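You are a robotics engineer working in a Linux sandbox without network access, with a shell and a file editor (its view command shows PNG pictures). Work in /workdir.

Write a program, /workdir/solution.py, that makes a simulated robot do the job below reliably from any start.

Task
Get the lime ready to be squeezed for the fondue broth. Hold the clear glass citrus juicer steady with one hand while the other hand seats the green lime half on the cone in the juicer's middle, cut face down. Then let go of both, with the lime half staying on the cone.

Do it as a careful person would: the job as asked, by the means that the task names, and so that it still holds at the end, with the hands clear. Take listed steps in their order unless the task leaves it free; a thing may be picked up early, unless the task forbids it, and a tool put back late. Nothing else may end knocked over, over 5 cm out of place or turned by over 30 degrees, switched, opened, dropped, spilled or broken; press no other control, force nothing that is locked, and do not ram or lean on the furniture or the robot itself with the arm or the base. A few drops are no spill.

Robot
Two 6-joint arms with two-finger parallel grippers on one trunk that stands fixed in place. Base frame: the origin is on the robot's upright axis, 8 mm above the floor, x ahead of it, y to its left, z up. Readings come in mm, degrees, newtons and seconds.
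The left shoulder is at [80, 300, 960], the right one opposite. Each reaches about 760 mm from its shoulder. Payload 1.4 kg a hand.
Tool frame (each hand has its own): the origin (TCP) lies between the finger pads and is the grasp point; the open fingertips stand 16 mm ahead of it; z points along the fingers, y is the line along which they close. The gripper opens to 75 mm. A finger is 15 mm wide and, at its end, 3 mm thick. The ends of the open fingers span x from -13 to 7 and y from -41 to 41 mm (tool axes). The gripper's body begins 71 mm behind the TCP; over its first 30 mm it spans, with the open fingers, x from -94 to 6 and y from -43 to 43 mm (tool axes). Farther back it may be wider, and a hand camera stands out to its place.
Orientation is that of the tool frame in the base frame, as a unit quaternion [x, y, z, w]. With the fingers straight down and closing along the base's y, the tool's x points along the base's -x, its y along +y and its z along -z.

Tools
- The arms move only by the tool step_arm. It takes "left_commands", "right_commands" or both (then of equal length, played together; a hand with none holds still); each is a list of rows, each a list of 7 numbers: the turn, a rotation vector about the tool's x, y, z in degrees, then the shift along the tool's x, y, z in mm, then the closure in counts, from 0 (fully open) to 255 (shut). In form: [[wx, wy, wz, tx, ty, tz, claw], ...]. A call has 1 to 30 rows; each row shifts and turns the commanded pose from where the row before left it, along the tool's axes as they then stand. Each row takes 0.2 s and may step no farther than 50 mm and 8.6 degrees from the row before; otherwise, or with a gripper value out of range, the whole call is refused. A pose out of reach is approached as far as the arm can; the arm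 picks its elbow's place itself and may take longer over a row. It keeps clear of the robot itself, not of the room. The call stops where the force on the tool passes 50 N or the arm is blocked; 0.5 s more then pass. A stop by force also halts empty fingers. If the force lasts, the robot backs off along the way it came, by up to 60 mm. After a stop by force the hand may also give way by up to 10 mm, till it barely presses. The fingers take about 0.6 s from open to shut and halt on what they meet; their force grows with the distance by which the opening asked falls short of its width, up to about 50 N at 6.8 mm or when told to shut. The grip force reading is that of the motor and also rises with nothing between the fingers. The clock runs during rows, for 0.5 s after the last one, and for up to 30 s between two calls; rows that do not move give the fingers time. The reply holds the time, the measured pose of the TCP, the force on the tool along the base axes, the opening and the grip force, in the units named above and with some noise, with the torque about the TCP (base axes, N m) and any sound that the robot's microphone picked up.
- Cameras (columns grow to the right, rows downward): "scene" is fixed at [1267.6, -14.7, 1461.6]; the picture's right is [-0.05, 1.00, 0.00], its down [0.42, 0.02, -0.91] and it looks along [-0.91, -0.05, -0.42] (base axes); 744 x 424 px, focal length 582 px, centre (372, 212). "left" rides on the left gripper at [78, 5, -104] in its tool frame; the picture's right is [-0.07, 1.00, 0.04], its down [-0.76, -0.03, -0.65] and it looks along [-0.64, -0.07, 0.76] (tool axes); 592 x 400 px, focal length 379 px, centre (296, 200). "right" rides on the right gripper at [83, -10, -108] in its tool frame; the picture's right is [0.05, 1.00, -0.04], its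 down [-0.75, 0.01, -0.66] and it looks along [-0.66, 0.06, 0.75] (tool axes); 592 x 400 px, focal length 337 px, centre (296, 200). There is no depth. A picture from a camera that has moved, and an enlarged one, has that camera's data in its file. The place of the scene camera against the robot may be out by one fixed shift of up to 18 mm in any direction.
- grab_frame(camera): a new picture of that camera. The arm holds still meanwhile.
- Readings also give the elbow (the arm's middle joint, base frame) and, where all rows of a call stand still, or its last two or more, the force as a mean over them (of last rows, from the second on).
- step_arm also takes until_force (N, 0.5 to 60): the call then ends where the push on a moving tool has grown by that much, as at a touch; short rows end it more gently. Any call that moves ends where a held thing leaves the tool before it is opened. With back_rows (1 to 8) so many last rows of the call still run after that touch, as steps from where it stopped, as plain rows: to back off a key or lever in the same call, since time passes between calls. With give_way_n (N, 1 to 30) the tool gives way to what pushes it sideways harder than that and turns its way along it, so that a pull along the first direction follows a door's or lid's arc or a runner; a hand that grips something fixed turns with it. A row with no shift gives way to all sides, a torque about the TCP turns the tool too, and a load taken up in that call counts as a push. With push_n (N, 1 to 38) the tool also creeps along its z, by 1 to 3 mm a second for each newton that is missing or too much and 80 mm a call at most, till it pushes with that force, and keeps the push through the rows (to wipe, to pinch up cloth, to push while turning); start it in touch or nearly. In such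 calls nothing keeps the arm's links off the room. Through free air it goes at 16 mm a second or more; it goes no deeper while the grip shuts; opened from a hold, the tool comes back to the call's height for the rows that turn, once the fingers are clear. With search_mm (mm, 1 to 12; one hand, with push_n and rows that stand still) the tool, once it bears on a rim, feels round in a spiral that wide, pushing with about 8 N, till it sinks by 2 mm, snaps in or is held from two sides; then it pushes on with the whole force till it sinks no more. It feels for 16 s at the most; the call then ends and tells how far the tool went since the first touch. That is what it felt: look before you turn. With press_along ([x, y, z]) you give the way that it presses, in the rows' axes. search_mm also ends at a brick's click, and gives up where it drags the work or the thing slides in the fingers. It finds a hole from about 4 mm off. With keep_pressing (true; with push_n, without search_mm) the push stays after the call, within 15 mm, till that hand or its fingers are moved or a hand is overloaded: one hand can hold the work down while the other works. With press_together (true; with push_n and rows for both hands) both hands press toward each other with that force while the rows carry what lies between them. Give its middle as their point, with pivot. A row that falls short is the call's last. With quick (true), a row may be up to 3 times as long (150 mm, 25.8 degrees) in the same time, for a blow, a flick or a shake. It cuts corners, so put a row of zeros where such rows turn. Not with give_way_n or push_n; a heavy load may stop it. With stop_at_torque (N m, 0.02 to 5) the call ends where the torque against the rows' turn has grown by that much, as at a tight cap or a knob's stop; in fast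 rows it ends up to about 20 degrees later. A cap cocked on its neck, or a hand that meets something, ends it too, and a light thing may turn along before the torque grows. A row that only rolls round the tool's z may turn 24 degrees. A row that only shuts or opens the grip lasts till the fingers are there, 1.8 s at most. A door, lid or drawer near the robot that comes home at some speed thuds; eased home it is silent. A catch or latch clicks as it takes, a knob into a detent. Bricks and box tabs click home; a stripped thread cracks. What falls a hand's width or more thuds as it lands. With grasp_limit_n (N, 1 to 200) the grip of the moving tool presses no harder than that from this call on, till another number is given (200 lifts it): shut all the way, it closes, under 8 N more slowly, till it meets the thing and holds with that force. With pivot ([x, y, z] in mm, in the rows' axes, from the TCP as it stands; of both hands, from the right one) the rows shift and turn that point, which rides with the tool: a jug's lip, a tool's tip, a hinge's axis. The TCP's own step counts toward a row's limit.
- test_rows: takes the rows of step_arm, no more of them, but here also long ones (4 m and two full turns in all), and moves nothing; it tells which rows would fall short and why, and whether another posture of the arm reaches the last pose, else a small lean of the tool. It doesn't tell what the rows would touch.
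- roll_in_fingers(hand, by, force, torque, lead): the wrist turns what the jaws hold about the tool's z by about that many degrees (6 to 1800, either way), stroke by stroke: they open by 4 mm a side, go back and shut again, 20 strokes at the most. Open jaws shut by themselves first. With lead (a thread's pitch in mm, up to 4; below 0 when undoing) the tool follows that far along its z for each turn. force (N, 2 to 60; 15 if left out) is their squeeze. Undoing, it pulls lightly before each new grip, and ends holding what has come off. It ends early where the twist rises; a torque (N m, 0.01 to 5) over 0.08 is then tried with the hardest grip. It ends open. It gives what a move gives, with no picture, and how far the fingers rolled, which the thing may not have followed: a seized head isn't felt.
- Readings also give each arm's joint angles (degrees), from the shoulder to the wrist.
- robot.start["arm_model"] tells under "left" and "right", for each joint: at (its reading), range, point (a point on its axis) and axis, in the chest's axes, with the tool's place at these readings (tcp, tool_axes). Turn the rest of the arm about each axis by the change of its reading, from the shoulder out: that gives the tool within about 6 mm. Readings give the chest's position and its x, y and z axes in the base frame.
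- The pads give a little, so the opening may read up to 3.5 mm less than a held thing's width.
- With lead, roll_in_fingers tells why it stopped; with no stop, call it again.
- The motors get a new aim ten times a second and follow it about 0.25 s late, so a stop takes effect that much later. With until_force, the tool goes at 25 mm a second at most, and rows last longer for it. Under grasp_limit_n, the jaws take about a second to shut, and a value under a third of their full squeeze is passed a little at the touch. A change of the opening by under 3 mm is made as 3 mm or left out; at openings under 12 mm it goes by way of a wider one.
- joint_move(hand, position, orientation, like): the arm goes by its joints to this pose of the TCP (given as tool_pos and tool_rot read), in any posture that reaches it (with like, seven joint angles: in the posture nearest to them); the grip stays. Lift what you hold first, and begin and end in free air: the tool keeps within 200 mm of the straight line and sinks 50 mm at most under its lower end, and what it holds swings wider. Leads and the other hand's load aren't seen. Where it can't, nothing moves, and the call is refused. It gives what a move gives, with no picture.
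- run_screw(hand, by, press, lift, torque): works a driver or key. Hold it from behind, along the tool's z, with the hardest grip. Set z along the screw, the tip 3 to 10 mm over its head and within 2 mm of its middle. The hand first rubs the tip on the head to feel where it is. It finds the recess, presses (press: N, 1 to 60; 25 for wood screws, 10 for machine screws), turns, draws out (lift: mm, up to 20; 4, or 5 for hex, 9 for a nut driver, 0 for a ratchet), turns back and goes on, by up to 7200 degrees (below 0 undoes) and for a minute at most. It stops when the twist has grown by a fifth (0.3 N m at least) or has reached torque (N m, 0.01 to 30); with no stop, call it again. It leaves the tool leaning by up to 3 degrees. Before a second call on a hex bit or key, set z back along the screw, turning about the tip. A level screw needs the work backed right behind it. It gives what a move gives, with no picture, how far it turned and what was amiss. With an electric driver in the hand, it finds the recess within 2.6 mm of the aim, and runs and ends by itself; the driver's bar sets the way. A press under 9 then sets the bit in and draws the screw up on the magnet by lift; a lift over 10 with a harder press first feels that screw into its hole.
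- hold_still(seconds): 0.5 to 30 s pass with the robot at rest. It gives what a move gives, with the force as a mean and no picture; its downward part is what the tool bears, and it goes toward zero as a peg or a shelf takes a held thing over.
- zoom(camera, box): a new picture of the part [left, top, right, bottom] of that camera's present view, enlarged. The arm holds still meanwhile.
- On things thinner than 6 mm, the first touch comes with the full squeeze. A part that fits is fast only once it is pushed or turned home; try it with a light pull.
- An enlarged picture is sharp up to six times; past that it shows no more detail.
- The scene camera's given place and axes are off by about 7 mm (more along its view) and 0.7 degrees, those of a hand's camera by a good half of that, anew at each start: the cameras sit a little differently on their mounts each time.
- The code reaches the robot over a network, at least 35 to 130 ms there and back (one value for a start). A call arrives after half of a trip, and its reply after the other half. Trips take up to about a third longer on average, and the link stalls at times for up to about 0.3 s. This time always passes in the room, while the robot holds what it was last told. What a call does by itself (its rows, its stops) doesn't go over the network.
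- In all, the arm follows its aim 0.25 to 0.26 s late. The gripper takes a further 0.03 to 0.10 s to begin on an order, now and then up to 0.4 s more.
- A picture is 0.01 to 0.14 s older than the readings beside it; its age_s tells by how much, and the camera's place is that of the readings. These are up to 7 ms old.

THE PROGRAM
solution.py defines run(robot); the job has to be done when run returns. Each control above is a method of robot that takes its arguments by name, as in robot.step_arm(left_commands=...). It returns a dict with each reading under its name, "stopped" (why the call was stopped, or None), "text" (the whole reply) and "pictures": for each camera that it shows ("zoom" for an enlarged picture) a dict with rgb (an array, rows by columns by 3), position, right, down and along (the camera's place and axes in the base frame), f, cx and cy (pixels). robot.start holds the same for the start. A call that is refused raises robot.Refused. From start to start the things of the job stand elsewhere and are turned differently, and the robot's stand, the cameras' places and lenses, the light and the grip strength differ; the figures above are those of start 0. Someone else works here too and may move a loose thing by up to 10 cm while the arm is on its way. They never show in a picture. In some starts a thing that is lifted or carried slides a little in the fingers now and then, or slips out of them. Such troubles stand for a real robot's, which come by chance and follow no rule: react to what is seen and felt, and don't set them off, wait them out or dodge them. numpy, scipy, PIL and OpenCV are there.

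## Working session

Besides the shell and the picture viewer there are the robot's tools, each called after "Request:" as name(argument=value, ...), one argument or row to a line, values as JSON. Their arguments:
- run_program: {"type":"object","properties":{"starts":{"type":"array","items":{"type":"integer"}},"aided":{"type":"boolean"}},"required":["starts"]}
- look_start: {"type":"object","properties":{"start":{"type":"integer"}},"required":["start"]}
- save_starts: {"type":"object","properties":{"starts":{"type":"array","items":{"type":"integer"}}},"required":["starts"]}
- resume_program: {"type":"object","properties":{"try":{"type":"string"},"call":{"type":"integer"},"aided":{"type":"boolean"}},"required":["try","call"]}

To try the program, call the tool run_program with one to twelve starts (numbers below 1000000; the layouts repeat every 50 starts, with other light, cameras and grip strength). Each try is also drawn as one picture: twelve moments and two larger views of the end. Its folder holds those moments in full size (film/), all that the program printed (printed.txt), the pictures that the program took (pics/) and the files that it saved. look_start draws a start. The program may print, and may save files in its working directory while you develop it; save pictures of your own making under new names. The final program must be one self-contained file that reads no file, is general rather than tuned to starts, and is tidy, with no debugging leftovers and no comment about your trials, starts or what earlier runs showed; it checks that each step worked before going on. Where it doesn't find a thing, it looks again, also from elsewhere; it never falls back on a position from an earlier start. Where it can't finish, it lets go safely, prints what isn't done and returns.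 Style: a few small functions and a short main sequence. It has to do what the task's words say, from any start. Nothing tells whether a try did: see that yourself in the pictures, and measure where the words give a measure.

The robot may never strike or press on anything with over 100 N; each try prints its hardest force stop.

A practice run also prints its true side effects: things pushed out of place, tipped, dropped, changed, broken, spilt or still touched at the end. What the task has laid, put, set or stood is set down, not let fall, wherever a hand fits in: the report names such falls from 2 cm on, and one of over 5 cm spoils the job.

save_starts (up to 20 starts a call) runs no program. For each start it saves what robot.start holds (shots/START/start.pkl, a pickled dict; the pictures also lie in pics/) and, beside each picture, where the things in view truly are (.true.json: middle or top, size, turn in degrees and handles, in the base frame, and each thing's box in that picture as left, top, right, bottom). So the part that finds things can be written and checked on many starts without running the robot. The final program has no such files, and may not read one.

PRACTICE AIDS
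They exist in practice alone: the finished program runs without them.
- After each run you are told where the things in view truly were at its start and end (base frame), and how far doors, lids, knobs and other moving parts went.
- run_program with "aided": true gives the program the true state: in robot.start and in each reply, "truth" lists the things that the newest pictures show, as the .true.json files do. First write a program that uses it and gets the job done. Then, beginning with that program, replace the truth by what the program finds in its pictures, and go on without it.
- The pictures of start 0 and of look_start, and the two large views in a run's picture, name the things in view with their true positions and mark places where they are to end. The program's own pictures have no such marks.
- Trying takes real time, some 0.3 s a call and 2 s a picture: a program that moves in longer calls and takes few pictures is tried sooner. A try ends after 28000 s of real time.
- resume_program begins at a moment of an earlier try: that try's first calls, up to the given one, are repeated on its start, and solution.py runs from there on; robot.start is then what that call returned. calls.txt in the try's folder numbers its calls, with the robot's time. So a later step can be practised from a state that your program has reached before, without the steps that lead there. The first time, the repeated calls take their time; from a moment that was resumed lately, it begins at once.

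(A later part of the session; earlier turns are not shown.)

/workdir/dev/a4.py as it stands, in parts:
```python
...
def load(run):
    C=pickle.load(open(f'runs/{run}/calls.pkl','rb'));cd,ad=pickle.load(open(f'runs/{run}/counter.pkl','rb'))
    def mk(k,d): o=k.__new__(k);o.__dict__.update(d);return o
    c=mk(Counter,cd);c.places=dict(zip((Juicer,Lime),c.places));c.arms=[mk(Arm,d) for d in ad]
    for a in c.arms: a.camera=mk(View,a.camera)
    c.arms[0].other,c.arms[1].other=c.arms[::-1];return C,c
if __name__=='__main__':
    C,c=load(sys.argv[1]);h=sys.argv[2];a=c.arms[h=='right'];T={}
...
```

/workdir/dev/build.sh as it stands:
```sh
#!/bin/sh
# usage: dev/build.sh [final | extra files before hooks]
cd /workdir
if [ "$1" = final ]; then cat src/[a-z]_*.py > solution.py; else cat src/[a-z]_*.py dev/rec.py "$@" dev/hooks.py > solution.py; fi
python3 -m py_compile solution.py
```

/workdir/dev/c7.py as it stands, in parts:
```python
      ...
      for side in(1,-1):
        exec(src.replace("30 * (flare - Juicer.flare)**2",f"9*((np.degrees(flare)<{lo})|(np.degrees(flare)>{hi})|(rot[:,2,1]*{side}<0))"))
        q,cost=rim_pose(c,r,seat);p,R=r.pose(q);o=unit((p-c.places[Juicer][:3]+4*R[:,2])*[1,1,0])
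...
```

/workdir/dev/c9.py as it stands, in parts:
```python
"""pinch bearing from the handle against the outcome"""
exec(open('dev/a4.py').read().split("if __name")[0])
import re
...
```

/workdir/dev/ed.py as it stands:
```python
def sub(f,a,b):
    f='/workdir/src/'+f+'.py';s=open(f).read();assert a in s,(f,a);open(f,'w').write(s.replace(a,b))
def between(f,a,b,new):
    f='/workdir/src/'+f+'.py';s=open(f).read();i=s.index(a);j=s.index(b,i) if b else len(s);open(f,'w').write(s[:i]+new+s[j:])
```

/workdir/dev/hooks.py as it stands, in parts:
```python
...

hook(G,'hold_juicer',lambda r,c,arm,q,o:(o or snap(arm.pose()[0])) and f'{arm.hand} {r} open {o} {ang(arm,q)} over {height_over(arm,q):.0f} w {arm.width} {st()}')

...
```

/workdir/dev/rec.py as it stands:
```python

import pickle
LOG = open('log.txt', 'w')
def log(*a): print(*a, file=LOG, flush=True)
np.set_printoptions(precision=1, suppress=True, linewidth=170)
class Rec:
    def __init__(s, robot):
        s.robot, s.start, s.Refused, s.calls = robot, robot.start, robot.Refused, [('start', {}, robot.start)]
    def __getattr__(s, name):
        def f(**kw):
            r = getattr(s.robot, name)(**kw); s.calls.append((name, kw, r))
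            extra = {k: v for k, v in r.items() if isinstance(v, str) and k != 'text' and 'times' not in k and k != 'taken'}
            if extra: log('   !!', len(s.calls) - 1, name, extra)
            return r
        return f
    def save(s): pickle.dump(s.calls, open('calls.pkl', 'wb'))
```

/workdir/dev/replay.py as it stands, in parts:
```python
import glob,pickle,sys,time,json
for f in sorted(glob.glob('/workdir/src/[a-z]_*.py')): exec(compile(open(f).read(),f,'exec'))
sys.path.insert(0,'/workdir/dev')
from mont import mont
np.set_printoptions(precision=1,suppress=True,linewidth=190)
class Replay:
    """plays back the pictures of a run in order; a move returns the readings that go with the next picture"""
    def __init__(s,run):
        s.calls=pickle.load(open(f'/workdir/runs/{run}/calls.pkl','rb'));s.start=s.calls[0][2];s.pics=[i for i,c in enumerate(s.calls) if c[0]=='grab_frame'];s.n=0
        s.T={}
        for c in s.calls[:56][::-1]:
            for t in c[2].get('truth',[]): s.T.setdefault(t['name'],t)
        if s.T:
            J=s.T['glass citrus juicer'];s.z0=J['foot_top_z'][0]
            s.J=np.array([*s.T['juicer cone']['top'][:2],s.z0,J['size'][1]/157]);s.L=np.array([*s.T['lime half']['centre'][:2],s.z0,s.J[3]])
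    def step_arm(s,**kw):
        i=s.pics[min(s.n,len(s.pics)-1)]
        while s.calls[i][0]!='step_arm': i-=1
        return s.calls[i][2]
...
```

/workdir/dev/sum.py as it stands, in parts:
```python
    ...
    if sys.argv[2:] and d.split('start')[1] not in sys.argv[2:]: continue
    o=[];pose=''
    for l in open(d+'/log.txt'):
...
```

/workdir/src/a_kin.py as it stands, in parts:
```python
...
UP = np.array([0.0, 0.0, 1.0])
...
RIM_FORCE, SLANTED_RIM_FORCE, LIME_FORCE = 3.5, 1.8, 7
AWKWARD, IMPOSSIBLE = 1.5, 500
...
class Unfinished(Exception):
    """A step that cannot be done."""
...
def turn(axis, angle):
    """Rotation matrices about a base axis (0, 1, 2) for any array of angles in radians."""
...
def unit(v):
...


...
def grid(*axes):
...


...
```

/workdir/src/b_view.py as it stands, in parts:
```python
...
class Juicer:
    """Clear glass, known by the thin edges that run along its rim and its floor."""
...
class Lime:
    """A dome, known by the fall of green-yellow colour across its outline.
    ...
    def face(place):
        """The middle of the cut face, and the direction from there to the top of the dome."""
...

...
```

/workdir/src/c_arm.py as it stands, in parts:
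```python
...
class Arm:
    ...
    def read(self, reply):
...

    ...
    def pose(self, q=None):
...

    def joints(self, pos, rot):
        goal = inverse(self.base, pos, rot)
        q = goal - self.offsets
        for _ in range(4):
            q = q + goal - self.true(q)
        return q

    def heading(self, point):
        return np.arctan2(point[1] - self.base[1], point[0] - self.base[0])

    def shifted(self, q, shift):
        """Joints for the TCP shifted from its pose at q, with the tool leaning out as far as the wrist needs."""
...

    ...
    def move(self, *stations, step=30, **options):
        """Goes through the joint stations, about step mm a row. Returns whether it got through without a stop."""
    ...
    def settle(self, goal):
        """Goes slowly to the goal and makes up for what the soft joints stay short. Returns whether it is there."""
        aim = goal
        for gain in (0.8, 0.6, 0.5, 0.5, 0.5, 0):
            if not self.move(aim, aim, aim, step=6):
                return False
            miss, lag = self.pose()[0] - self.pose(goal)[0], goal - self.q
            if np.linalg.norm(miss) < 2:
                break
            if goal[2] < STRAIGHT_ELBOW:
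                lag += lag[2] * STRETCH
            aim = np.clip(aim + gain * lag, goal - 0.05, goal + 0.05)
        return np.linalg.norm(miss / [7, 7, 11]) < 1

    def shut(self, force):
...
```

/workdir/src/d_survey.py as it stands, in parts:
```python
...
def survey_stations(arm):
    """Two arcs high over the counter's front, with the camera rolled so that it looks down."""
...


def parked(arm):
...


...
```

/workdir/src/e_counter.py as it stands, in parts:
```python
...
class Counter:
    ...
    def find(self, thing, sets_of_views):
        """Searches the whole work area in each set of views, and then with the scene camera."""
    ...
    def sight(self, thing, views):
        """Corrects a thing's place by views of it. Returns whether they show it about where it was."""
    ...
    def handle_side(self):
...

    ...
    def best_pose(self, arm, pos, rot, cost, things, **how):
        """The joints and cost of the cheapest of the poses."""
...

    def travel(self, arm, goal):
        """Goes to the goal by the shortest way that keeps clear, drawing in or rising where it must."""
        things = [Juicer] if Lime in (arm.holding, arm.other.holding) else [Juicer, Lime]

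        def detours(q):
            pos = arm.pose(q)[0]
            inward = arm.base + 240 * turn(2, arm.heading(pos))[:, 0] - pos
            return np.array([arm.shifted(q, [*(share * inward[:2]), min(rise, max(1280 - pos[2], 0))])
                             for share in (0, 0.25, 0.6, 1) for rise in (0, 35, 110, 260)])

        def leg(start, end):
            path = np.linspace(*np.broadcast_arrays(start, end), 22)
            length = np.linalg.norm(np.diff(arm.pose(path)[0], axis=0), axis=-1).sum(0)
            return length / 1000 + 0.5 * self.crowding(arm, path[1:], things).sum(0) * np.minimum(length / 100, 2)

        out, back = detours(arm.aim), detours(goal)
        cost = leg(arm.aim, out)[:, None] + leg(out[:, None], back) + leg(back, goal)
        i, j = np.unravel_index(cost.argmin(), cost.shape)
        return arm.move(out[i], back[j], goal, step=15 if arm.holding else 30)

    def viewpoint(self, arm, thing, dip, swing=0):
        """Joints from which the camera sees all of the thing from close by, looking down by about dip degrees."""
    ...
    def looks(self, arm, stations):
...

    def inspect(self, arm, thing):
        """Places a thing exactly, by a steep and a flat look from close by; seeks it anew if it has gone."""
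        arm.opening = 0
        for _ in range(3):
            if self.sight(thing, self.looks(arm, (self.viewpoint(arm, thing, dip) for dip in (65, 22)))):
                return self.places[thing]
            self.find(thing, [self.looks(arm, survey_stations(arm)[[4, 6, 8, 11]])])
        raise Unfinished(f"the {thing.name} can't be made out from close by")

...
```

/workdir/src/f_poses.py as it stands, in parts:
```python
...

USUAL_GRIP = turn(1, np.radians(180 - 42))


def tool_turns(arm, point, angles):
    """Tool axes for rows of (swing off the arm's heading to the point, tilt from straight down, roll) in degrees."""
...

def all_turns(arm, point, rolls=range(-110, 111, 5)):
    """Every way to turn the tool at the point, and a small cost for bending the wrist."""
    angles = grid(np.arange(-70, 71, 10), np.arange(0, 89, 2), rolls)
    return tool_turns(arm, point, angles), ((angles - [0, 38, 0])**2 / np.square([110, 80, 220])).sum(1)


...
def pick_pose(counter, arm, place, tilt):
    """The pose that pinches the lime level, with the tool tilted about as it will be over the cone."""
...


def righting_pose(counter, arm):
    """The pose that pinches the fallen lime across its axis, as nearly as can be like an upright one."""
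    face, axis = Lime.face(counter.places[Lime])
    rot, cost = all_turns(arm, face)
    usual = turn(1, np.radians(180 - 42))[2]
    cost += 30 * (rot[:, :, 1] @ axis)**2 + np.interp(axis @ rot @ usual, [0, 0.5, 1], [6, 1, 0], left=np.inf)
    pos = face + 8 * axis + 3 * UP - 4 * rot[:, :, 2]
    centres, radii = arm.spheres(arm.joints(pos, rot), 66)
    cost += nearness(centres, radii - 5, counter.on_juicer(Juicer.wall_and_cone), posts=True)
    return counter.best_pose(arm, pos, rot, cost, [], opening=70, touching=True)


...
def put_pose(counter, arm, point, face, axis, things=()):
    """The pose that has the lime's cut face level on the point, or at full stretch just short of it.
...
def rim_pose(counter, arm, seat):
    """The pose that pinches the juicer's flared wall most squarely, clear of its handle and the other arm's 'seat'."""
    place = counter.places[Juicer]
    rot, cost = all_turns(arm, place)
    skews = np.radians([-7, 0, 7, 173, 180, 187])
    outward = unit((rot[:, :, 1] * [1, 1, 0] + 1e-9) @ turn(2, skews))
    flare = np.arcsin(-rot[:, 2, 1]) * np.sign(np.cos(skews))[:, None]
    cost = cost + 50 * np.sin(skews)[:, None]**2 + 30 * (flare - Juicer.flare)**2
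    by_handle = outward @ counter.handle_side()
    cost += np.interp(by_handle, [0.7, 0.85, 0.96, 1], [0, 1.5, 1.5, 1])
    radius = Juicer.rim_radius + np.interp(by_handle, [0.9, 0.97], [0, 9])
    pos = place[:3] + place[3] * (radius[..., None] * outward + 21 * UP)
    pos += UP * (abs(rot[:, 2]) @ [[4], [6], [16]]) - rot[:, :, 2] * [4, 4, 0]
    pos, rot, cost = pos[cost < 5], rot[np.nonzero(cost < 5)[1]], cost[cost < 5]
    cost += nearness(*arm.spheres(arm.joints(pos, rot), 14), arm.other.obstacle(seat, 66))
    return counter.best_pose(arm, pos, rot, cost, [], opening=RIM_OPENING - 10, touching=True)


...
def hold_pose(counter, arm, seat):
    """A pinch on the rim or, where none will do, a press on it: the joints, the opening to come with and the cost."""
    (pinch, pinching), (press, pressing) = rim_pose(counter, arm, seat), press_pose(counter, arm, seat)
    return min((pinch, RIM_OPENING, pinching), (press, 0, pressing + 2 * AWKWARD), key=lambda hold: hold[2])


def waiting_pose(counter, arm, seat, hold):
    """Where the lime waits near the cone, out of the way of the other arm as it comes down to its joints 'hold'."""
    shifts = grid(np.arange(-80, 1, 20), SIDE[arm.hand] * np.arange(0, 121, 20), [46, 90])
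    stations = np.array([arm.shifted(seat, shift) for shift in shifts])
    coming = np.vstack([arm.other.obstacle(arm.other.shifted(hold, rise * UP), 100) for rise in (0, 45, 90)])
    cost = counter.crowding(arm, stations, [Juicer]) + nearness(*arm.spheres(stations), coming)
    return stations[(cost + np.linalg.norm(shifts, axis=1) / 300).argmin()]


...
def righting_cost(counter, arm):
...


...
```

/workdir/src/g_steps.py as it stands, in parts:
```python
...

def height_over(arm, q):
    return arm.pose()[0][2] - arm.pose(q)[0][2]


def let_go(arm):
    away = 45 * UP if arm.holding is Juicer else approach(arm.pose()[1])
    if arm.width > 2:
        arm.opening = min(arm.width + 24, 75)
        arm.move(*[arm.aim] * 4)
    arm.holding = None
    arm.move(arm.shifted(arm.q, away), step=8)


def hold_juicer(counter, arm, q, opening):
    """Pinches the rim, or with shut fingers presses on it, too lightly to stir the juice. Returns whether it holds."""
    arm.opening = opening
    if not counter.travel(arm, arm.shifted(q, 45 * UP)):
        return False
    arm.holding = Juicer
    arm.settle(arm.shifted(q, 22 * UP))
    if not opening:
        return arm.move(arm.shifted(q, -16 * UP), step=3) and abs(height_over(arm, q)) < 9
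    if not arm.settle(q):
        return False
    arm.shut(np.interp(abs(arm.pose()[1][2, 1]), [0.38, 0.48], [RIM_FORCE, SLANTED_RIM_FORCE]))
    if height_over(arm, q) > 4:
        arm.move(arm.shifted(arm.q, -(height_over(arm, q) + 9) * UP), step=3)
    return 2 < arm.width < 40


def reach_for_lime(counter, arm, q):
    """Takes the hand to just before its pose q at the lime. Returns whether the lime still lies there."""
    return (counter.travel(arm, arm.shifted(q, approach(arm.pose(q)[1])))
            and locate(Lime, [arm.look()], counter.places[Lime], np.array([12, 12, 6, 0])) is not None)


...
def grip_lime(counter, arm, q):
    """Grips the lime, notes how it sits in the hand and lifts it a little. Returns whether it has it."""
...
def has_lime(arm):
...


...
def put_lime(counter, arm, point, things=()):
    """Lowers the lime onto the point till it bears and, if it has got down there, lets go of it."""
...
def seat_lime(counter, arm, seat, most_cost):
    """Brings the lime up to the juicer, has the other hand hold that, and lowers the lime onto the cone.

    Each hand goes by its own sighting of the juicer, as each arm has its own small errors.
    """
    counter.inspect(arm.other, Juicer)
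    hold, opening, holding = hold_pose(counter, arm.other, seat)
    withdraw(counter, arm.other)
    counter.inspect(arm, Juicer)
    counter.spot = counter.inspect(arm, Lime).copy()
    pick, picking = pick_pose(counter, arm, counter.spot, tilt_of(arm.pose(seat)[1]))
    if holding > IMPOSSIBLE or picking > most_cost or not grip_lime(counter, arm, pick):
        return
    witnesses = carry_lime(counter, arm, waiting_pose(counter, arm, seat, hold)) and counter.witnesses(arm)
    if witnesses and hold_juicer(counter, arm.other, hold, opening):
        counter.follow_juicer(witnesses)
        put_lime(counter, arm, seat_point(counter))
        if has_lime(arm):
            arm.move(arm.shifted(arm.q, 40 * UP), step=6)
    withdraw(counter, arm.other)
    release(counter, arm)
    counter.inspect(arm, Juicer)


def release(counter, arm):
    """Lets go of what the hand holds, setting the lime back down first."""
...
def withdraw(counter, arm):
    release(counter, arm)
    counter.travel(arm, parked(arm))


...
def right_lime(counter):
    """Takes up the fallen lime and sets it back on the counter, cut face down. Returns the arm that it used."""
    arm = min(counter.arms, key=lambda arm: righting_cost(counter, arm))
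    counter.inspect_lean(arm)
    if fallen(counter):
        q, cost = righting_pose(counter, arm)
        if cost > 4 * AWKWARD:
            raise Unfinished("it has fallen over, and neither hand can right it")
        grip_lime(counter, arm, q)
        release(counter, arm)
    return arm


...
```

```bash
cd /workdir && grep -B2 "out of reach" runs/040_start71/log.txt runs/041_start83/log.txt | cut -c1-260; python3 - <<'E'
import sys
sys.path.insert(0,'dev')
from ed import *
sub('e_counter','''        return arm.move(out[i], back[j], goal, step=15 if arm.holding else 30)''','''        through = arm.move(out[i], back[j], goal, step=15 if arm.holding else 30)
        return through and np.linalg.norm(arm.miss(goal)) < 35''')
sub('e_counter','''drawing in or rising where it must."""''','''drawing in or rising. Returns whether it got there."""''')
sub('c_arm','''    def heading(self, point):''','''    def miss(self, q):
        """From the TCP's place at q to where it is."""
        return self.pose()[0] - self.pose(q)[0]

    def heading(self, point):''')
sub('c_arm','miss, lag = self.pose()[0] - self.pose(goal)[0], goal - self.q','miss, lag = self.miss(goal), goal - self.q')
between('g_steps','def height_over','def let_go','')
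between('g_steps','    arm.opening = opening\n','def reach_for_lime','''    arm.opening, above = opening, UP - arm.pose(q)[1][:, 2] * [0.35, 0.35, 0]
    if not counter.travel(arm, arm.shifted(q, 45 * above)):
        return False
    arm.holding = Juicer
    arm.settle(arm.shifted(q, 22 * above))
    if not opening:
        return arm.move(arm.shifted(q, -16 * UP), step=3) and -9 < arm.miss(q)[2] < 18
    if not arm.settle(q):
        return False
    arm.shut(np.interp(abs(arm.pose()[1][2, 1]), [0.38, 0.48], [RIM_FORCE, SLANTED_RIM_FORCE]))
    if arm.miss(q)[2] > 4:
        arm.move(arm.shifted(arm.q, -(arm.miss(q)[2] + 9) * UP), step=3)
    return 2 < arm.width < 40


''')
sub('g_steps','''    if has_lime(arm):
        put_lime(counter, arm, counter.spot[:3], [Juicer])
''','''    for _ in range(3):
        if has_lime(arm):
            put_lime(counter, arm, counter.spot[:3], [Juicer])
''')
sub('g_steps','''    counter.travel(arm, parked(arm))
''','''    for _ in range(3):
        if counter.travel(arm, parked(arm)):
            break
''')
sub('f_poses','''USUAL_GRIP = turn(1, np.radians(180 - 42))


''','\n')
sub('f_poses','''def all_turns(arm, point, rolls=range(-110, 111, 5)):''','''def all_turns(arm, point, rolls=range(-110, 111, 5), swing=70):''')
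sub('f_poses','grid(np.arange(-70, 71, 10), np.arange(0, 89, 2), rolls)','grid(np.arange(-swing, swing + 1, 10), np.arange(0, 89, 2), rolls)')
sub('f_poses','rot, cost = all_turns(arm, face)','rot, cost = all_turns(arm, face, range(-180, 180, 6), swing=130)')
sub('f_poses','30 * (flare - Juicer.flare)**2','50 * (flare - Juicer.flare)**2')
sub('f_poses','''    cost += np.interp(by_handle, [0.7, 0.85, 0.96, 1], [0, 1.5, 1.5, 1])
''','''    by_spout = unit(outward - rot[:, :, 2] * [0.2, 0.2, 0]) @ np.cross(counter.handle_side(), UP)
    cost += np.interp(by_handle, [0.7, 0.85, 0.96, 1], [0, 1.5, 1.5, 1]) + np.interp(by_spout, [0.88, 0.98], [0, 2])
''')
sub('f_poses',"most squarely, clear of its handle and the other arm's 'seat'.","squarely, clear of handle, spout and the other arm's 'seat'.")
sub('f_poses','pressing + 2 * AWKWARD','pressing + 3 * AWKWARD')
sub('f_poses','np.arange(0, 121, 20), [46, 90])','np.arange(0, 221, 20), [46, 90, 150])')
sub('f_poses','for rise in (0, 45, 90)])','for rise in range(0, 181, 45)])')
E
cat > dev/d1.py <<'E'
"""flip feasibility"""
exec(open('dev/a4.py').read().split("if __name")[0])
import time
for run in sys.argv[1:]:
    C,c=load(run)
    for a in c.arms: a.q=a.aim=parked(a)
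    L0=c.places[Lime].copy();J=c.places[Juicer]
    for f in(0,.45):
      o=[]
      for d in range(0,360,60):
        p=L0*(1-f)+J*f-[40,0,0,0];c.spot=p.copy();c.places[Lime]=np.r_[p+[0,0,10,0],157*turn(2,np.radians(d))[:2,0]]
        a=min(c.arms,key=lambda a:righting_cost(c,a));q,cost=righting_pose(c,a)
        (pos,rot),(face,axis)=a.pose(q),Lime.face(c.places[Lime]);ld=((face-pos)@rot*[1,0,1],axis@rot)
        q2,c2=put_pose(c,a,c.spot[:3],*ld,[Juicer]);o.append('%s %.1f/%.0f left %.0f'%(a.hand[0],cost,c2,np.degrees(np.arccos((a.pose(q2)[1]@ld[1])[2]))))
      print(run,p[:2],' | '.join(o))
E
OMP_NUM_THREADS=1 python3 dev/d1.py 041_start122 041_start130 041_start123 040_start71
```

```text
runs/040_start71/log.txt-132 let_go right L-J [ 0.   1.  28.5] tiltL 2 J [587.  28. 947.] 0
runs/040_start71/log.txt-133 before open left w 4.5 6.7 aim-pose [ -5.9   2.5 -14.2] L-J [ 0.   1.  28.5] tiltL 2 J [587.  28. 947.] 0
runs/040_start71/log.txt:   !! 134 step_arm {'left hand out of reach, approached as far as the arm can': "row 1 (row 1: the arm can't take that pose from this posture; short by 0.0 mm and 3.0 degrees)"}
--
runs/041_start83/log.txt-141 locate HiddenJuicer 1 reach 14 None
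runs/041_start83/log.txt-142 locate HiddenJuicer 1 reach 60 0.40 [752.5 126.6 961.2 100. ] err [-2.5 -5.4  0.2  0. ]
runs/041_start83/log.txt:   !! 144 step_arm {'right hand out of reach, approached as far as the arm can': 'row 25 (row 25: the arm would meet the other arm; short by 11.0 mm and 0.0 degrees)'}
041_start122 [635.   8.] l 7.9/120 left 67 | r 11.5/38 left 66 | l 8.2/65 left 69 | l 11.2/25 left 53 | r 11.9/27 left 56 | l 9.5/29 left 58
041_start122 [597. 105.] l 5.3/29 left 58 | l 59.0/33 left 61 | l 18.3/40 left 66 | l 8.1/34 left 62 | l 10.2/31 left 58 | l 4.4/18 left 44
041_start130 [ 476. -146.] r 2.6/15 left 43 | r 4.1/24 left 53 | l 3.9/24 left 53 | l 3.0/15 left 42 | r 2.6/15 left 43 | l 2.9/18 left 45
041_start130 [462. -17.] r 3.0/17 left 45 | r 3.9/21 left 50 | l 6.5/35 left 63 | r 5.0/27 left 56 | r 3.0/17 left 45 | l 3.0/17 left 45
041_start123 [538. -94.] r 3.0/14 left 40 | r 5.6/28 left 58 | r 6.3/31 left 60 | r 3.1/13 left 39 | r 4.9/13 left 40 | l 5.0/10 left 34
041_start123 [539.   8.] l 3.4/17 left 45 | r 6.4/33 left 62 | r 7.4/37 left 66 | r 3.5/18 left 45 | r 2.7/13 left 39 | l 2.6/12 left 37
040_start71 [ 465. -181.] r 2.3/10 left 35 | r 4.1/20 left 47 | r 5.0/22 left 50 | r 2.3/11 left 37 | r 2.4/11 left 38 | l 2.2/8 left 32
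040_start71 [505. -84.] r 3.3/15 left 43 | r 5.0/23 left 52 | l 6.1/28 left 56 | r 3.5/17 left 45 | r 3.1/11 left 37 | l 2.3/11 left 36
```

```bash
cd /workdir && sed -i 's/if cost > 4 \* AWKWARD:/if cost > 10 * AWKWARD:/' src/g_steps.py && sed -i 's/height_over(arm,q)/arm.miss(q)[2]/' dev/hooks.py && cat dev/x9.py && cat > dev/d2.py <<'E'

_adv=advance_lime;DONE=[]
def advance_lime(counter):
    if DONE: return _adv(counter)
    DONE.append(1)
    arm=min(counter.arms,key=lambda a:pick_pose(counter,a,counter.places[Lime],0.75)[1])
    counter.spot=counter.inspect(arm,Lime).copy()
    q=pick_pose(counter,arm,counter.spot,0.8)[0]
    if not grip_lime(counter,arm,q): DONE.clear();release(counter,arm);return arm
    rot,cost=all_turns(arm,counter.spot);cost+=20*(1+rot[:,2]@arm.load[1])
    q=counter.best_pose(arm,np.broadcast_to(counter.spot[:3]+48*UP,rot.shape[:2]),rot,cost,[Juicer],opening=60)[0]
    arm.move(arm.shifted(arm.q,70*UP),arm.shifted(q,50*UP),q,step=15);let_go(arm)
    return arm
E
dev/build.sh && OMP_NUM_THREADS=1 python3 dev/dry.py 2>&1 | tail -3; dev/build.sh dev/d2.py && OMP_NUM_THREADS=1 python3 dev/dry.py 2>&1 | tail -3
```

```text
def run(robot):
    """practice: drop the lime over the dish on purpose, then right it; several times"""
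    left, right = arms = [Arm(robot, hand) for hand in SIDE];left.other, right.other = right, left
    for arm in arms: raise_arm(arm)
    c=Counter(robot,arms);g=np.random.default_rng(int(c.z*100))
    for k in range(3):
        a=min(c.arms,key=lambda a:seating_cost(c,a));seat=usual_seat_pose(c,a)[0];c.inspect(a,Juicer);c.spot=c.inspect(a,Lime).copy()
        if grip_lime(c,a,pick_pose(c,a,c.spot,tilt_of(a.pose(seat)[1]))[0]):
            off=turn(2,np.radians(g.uniform(110,300)))[:,0]*g.uniform(24,62)+g.uniform(32,46)*UP
            carry_lime(c,a,a.shifted(usual_seat_pose(c,a)[0],off));log('0 DROP',off);let_go(a);c.inspect(a,Juicer)
        else: release(c,a)
        c.inspect(a,Lime);c.inspect_lean(a);withdraw(c,a)
        if seated(c): return
        for j in range(3):
            if c.places[Lime][4:].any():
                try: move_lime(c)
                except Unfinished as e: print(e);[withdraw(c,a) for a in arms];return
        print(k,'tilt',truth()['lime half']['tilt'])
The lime half sits on the cone.
cpu 47.431886286
The lime half sits on the cone.
cpu 54.313459226999996
```

```bash
cd /workdir; grep -c "_adv=advance_lime" solution.py; ls runs | tail -2
```

```text
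1
041_start80
041_start83
```

Request:
run_program(
  starts=[130,123,124,128,100,110,112,115],
  aided=true,
)

```text
start 130: the simulator could not run this start; take another

start 123: the simulator could not run this start; take another

start 124: the simulator could not run this start; take another

start 128: the simulator could not run this start; take another

start 100: the simulator could not run this start; take another

start 110: the simulator could not run this start; take another

start 112: the simulator could not run this start; take another

start 115: the simulator could not run this start; take another
```

```bash
cd /workdir; df -h /workdir /tmp | cat; du -sh runs; free -m; ps -u $(id -u) -o pid,etime,rss,cmd | cut -c1-120 | head; ls -la runs/042* 2>&1 | head -20
```

```text
Filesystem      Size  Used Avail Use% Mounted on
/dev/vda        252G   19G   63G  23% /
/dev/vda        252G   19G   63G  23% /
14G	runs
               total        used        free      shared  buff/cache   available
Mem:            3983         361        3396          13         466        3621
Swap:              0           0           0
  PID     ELAPSED   RSS CMD
  450    14:52:30  5068 bash /dev/fd/3
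13162       00:00  3316 bash /dev/fd/3
13163       00:00  2828 bash /dev/fd/3
13170       00:00  3948 ps -u 1000 -o pid,etime,rss,cmd
13171       00:00  3388 cut -c1-120
13172       00:00  3172 head
runs/042_start100:
total 560
drwxr-xr-x   4 agent agent   4096 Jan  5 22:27 .
drwxr-xr-x 166 agent agent   4096 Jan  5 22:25 ..
drwxr-xr-x   2 agent agent  12288 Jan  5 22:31 .link
-rw-r--r--   1 agent agent 483942 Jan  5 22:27 counter.pkl
-rw-r--r--   1 agent agent   2764 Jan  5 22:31 log.txt
drwxr-xr-x   2 agent agent   4096 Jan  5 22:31 pics
-rw-r--r--   1 agent agent      0 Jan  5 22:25 printed.txt
-rw-r--r--   1 agent agent  56506 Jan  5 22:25 solution.py

runs/042_start110:
total 560
drwxr-xr-x   4 agent agent   4096 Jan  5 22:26 .
drwxr-xr-x 166 agent agent   4096 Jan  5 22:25 ..
drwxr-xr-x   2 agent agent  12288 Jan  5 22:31 .link
-rw-r--r--   1 agent agent 482790 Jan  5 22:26 counter.pkl
-rw-r--r--   1 agent agent   4348 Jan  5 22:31 log.txt
drwxr-xr-x   2 agent agent   4096 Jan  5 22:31 pics
-rw-r--r--   1 agent agent      0 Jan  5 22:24 printed.txt
```

```bash
cd /workdir && for d in runs/042*; do echo $d $(stat -c %y $d/log.txt | cut -c12-19) $(tail -1 $d/log.txt | cut -c1-90); done; python3 dev/sum.py 042 | cut -c1-260
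```

```text
runs/042_start100 22:31:22 191 settle right err [ 0.3 -0.1 0.9] L-J [-106. -227. 0.] tiltL 157 J [586. 112. 959.]
runs/042_start110 22:31:21 209 shut right w 49.3 tcp-L [ 2.9 4.4 15.2] L-J [ 145. -290. 0.] tiltL 0 J [503. 111.
runs/042_start112 22:31:24 201 shut left w 43.1 tcp-L [ 2.2 -3.8 19. ] L-J [ -50. -239. 0.] tiltL 0 J [491. 43. 8
runs/042_start115 22:31:26 210 locate Lime 4 reach 270.0 0.92 [ 474.7 -185.3 880.5 90.4] err [-4.3 -5.3 6. -0.9]
runs/042_start123 22:31:24 204 settle right err [ 0.2 -0.1 0.7] L-J [ -22. -234. 0.] tiltL 0 J [586. 130. 964.] 0
runs/042_start124 22:31:26 195 pick_pose right cost 0.03 tilt 44 slope 0 q4 1 q5 -3
runs/042_start128 22:31:09 181 pick_pose right cost 0.14 tilt 32 slope 0 q4 1 q5 0
runs/042_start130 22:31:24 224 shut right w 45.7 tcp-L [-3.3 -3. 13.1] L-J [ -77. -211. 0.5] tiltL 0 J [481. 14Traceback (most recent call last):
  File "/workdir/dev/sum.py", line 15, in <module>
    elif w[1].endswith('_pose'): pose=f'{w[2][0]} c{w[4]} t{w[6]} s{w[8]}';pp=pose if w[1]=='put_pose' else pp
                                                                                                            ^^
NameError: name 'pp' is not defined
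```

```bash
cd /workdir && sed -i "s/o=\[\];pose=''/o=[];pose=pp=''/" dev/sum.py; python3 dev/sum.py 042 | cut -c1-260; grep -h -A1 "before open" runs/042_start100/log.txt | cut -c1-170
```

```text
== 042_start100 L1@86 None; L2@92 None; lean 0/0; 
  SHUT@134 r c0.01 t42 s0 w50.6 tcp-L -2,-3,12 at -60,-266,0; OPEN@139  -65,-268,34 Jt0; L2@147 None; L4(.59) 1,-3,22; L2(.49) 5,1,14; lean 201/157; lean 201/157
== 042_start110 handle -84; settle@92 0,-1,-6; 
  SHUT@94 r c0.02 t44 s0 w50.4 tcp-L -7,1,15 at 158,-288,0; OPEN@99  160,-290,34 Jt0; L2@107 None; L4@120 None; L2(.44) 6,-5,8; lean 126/118; lean 120/118; L1(.91) 0,-3,14; 
  SHUT@154 r c1.22 t40 s-29 w51.0 tcp-L -2,-6,26 at 170,-379,2; OPEN@164 r c11.36 t58 s-4 153,-284,12 Jt0; lean 0/0; 
  SHUT@209 r c0.03 t42 s0 w49.3 tcp-L 3,4,15 at 145,-290,0
== 042_start112 
  SHUT@91 r c0.01 t44 s0 w43.7 tcp-L -5,-2,14 at -29,-237,0; OPEN@96  -28,-237,33 Jt0; L2@104 None; L4(.62) -3,4,16; L2(.50) -2,7,12; lean 120/118; lean 121/118; L1(.87) -5,4,13; 
  SHUT@148 r c1.17 t40 s25 w45.9 tcp-L -5,11,26 at -83,-191,2; OPEN@157 r c6.04 t62 s0 -32,-243,16 Jt0; lean 0/0; 
  SHUT@201 l c0.00 t42 s0 w43.1 tcp-L 2,-4,19 at -50,-239,0
== 042_start115 handle -122; handle -168; L2@82 None; 
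  SHUT@107 r c0.21 t44 s0 w45.4 tcp-L -4,-1,12 at 13,-304,0; OPEN@112  14,-303,34 Jt0; L2@120 None; L4(.80) -4,-1,22; L2(.54) 2,3,10; lean 162/157; lean 198/157; 
  SHUT@166 r c4.45 t48 s-4 w45.8 tcp-L 2,2,34 at -19,-260,0; OPEN@190 r c38.56 t62 s-13 6,-302,26 Jt0; L2@198 None
== 042_start123 
  SHUT@91 r c0.01 t44 s0 w49.8 tcp-L 1,0,16 at -12,-224,0; OPEN@96  -12,-228,36 Jt0; L2@104 None; L2(.45) 0,9,9; lean 242/118; lean 140/118; 
  SHUT@153 r c5.63 t46 s36 w50.8 tcp-L -6,4,30 at -76,-194,2; OPEN@162 r c26.03 t72 s-19 -18,-232,10 Jt0; lean 0/0
== 042_start124 
  SHUT@89 r c0.01 t44 s0 w49.3 tcp-L 1,0,14 at -23,-237,0; OPEN@94  -27,-237,37 Jt0; L2@102 None; L4(.65) -1,4,15; L2(.51) 1,5,14; lean 204/139; lean 145/139; 
  SHUT@147 r c2.08 t44 s4 w50.2 tcp-L 0,2,29 at -77,-207,1; OPEN@157 r c39.56 t60 s9 -28,-240,13 Jt0; lean 0/0
== 042_start128 L1@87 None; L2@93 None; lean 0/0; 
  SHUT@139 r c0.01 t44 s0 w44.5 tcp-L 3,-4,10 at 135,-93,0; OPEN@144  132,-89,36 Jt0; L2@152 None; L2(.43) 8,-6,-3; lean 122/118
== 042_start130 L12(.99) -13,-8,7; J12(.61) -8,-13,7; handle -137; 
  SHUT@90 l c0.01 t44 s0 w44.0 tcp-L -2,0,19 at 46,-280,0; OPEN@95  51,-277,36 Jt0; L2@103 None; L4(.57) 6,-16,2; L2(.48) 3,-5,11; lean 156/157; lean 202/157; 
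  SHUT@151 r c4.25 t46 s0 w45.9 tcp-L -2,0,30 at -1,-289,0; !! 161 step_arm {'stopped': 'stopped in row 22 (right hand): the held ; OPEN@163 w0.0 F11.7 Jt0; L2@170 None; lean 0/0; 
  SHUT@224 r c0.01 t44 s0 w45.7 tcp-L -3,-3,13 at -77,-211,0
139 before open right w 50.6 7.6 aim-pose [ 1.4  1.7 -2.5] L-J [ -65. -268.   34.] tiltL 83 J [586. 112. 959.] 0
141 let_go right L-J [-106. -227.    0.] tiltL 157 J [586. 112. 959.] 0
```

```bash
cd /workdir && python3 - <<'E'
import sys
sys.path.insert(0,'dev')
from ed import *
between('e_counter','''        for _ in range(3):
            if self.sight(thing, self.looks''','''        raise Unfinished(f"the {thing.name} can't be made out''','''        for _ in range(4):
            close = self.looks(arm, (self.viewpoint(arm, thing, dip) for dip in (65, 22)))
            if self.sight(thing, close):
                return self.places[thing]
            self.find(thing, [self.looks(arm, survey_stations(arm)[[4, 6, 8, 11]]), close])
''')
E
rm -rf runs/00[1-6]_* runs/01[0-7]_*/pics runs/02[0-9]_*/pics; du -sh runs
dev/build.sh && OMP_NUM_THREADS=1 python3 dev/dry.py 2>&1 | tail -3
```

```text
13G	runs
The lime half sits on the cone.
cpu 45.13708445
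```

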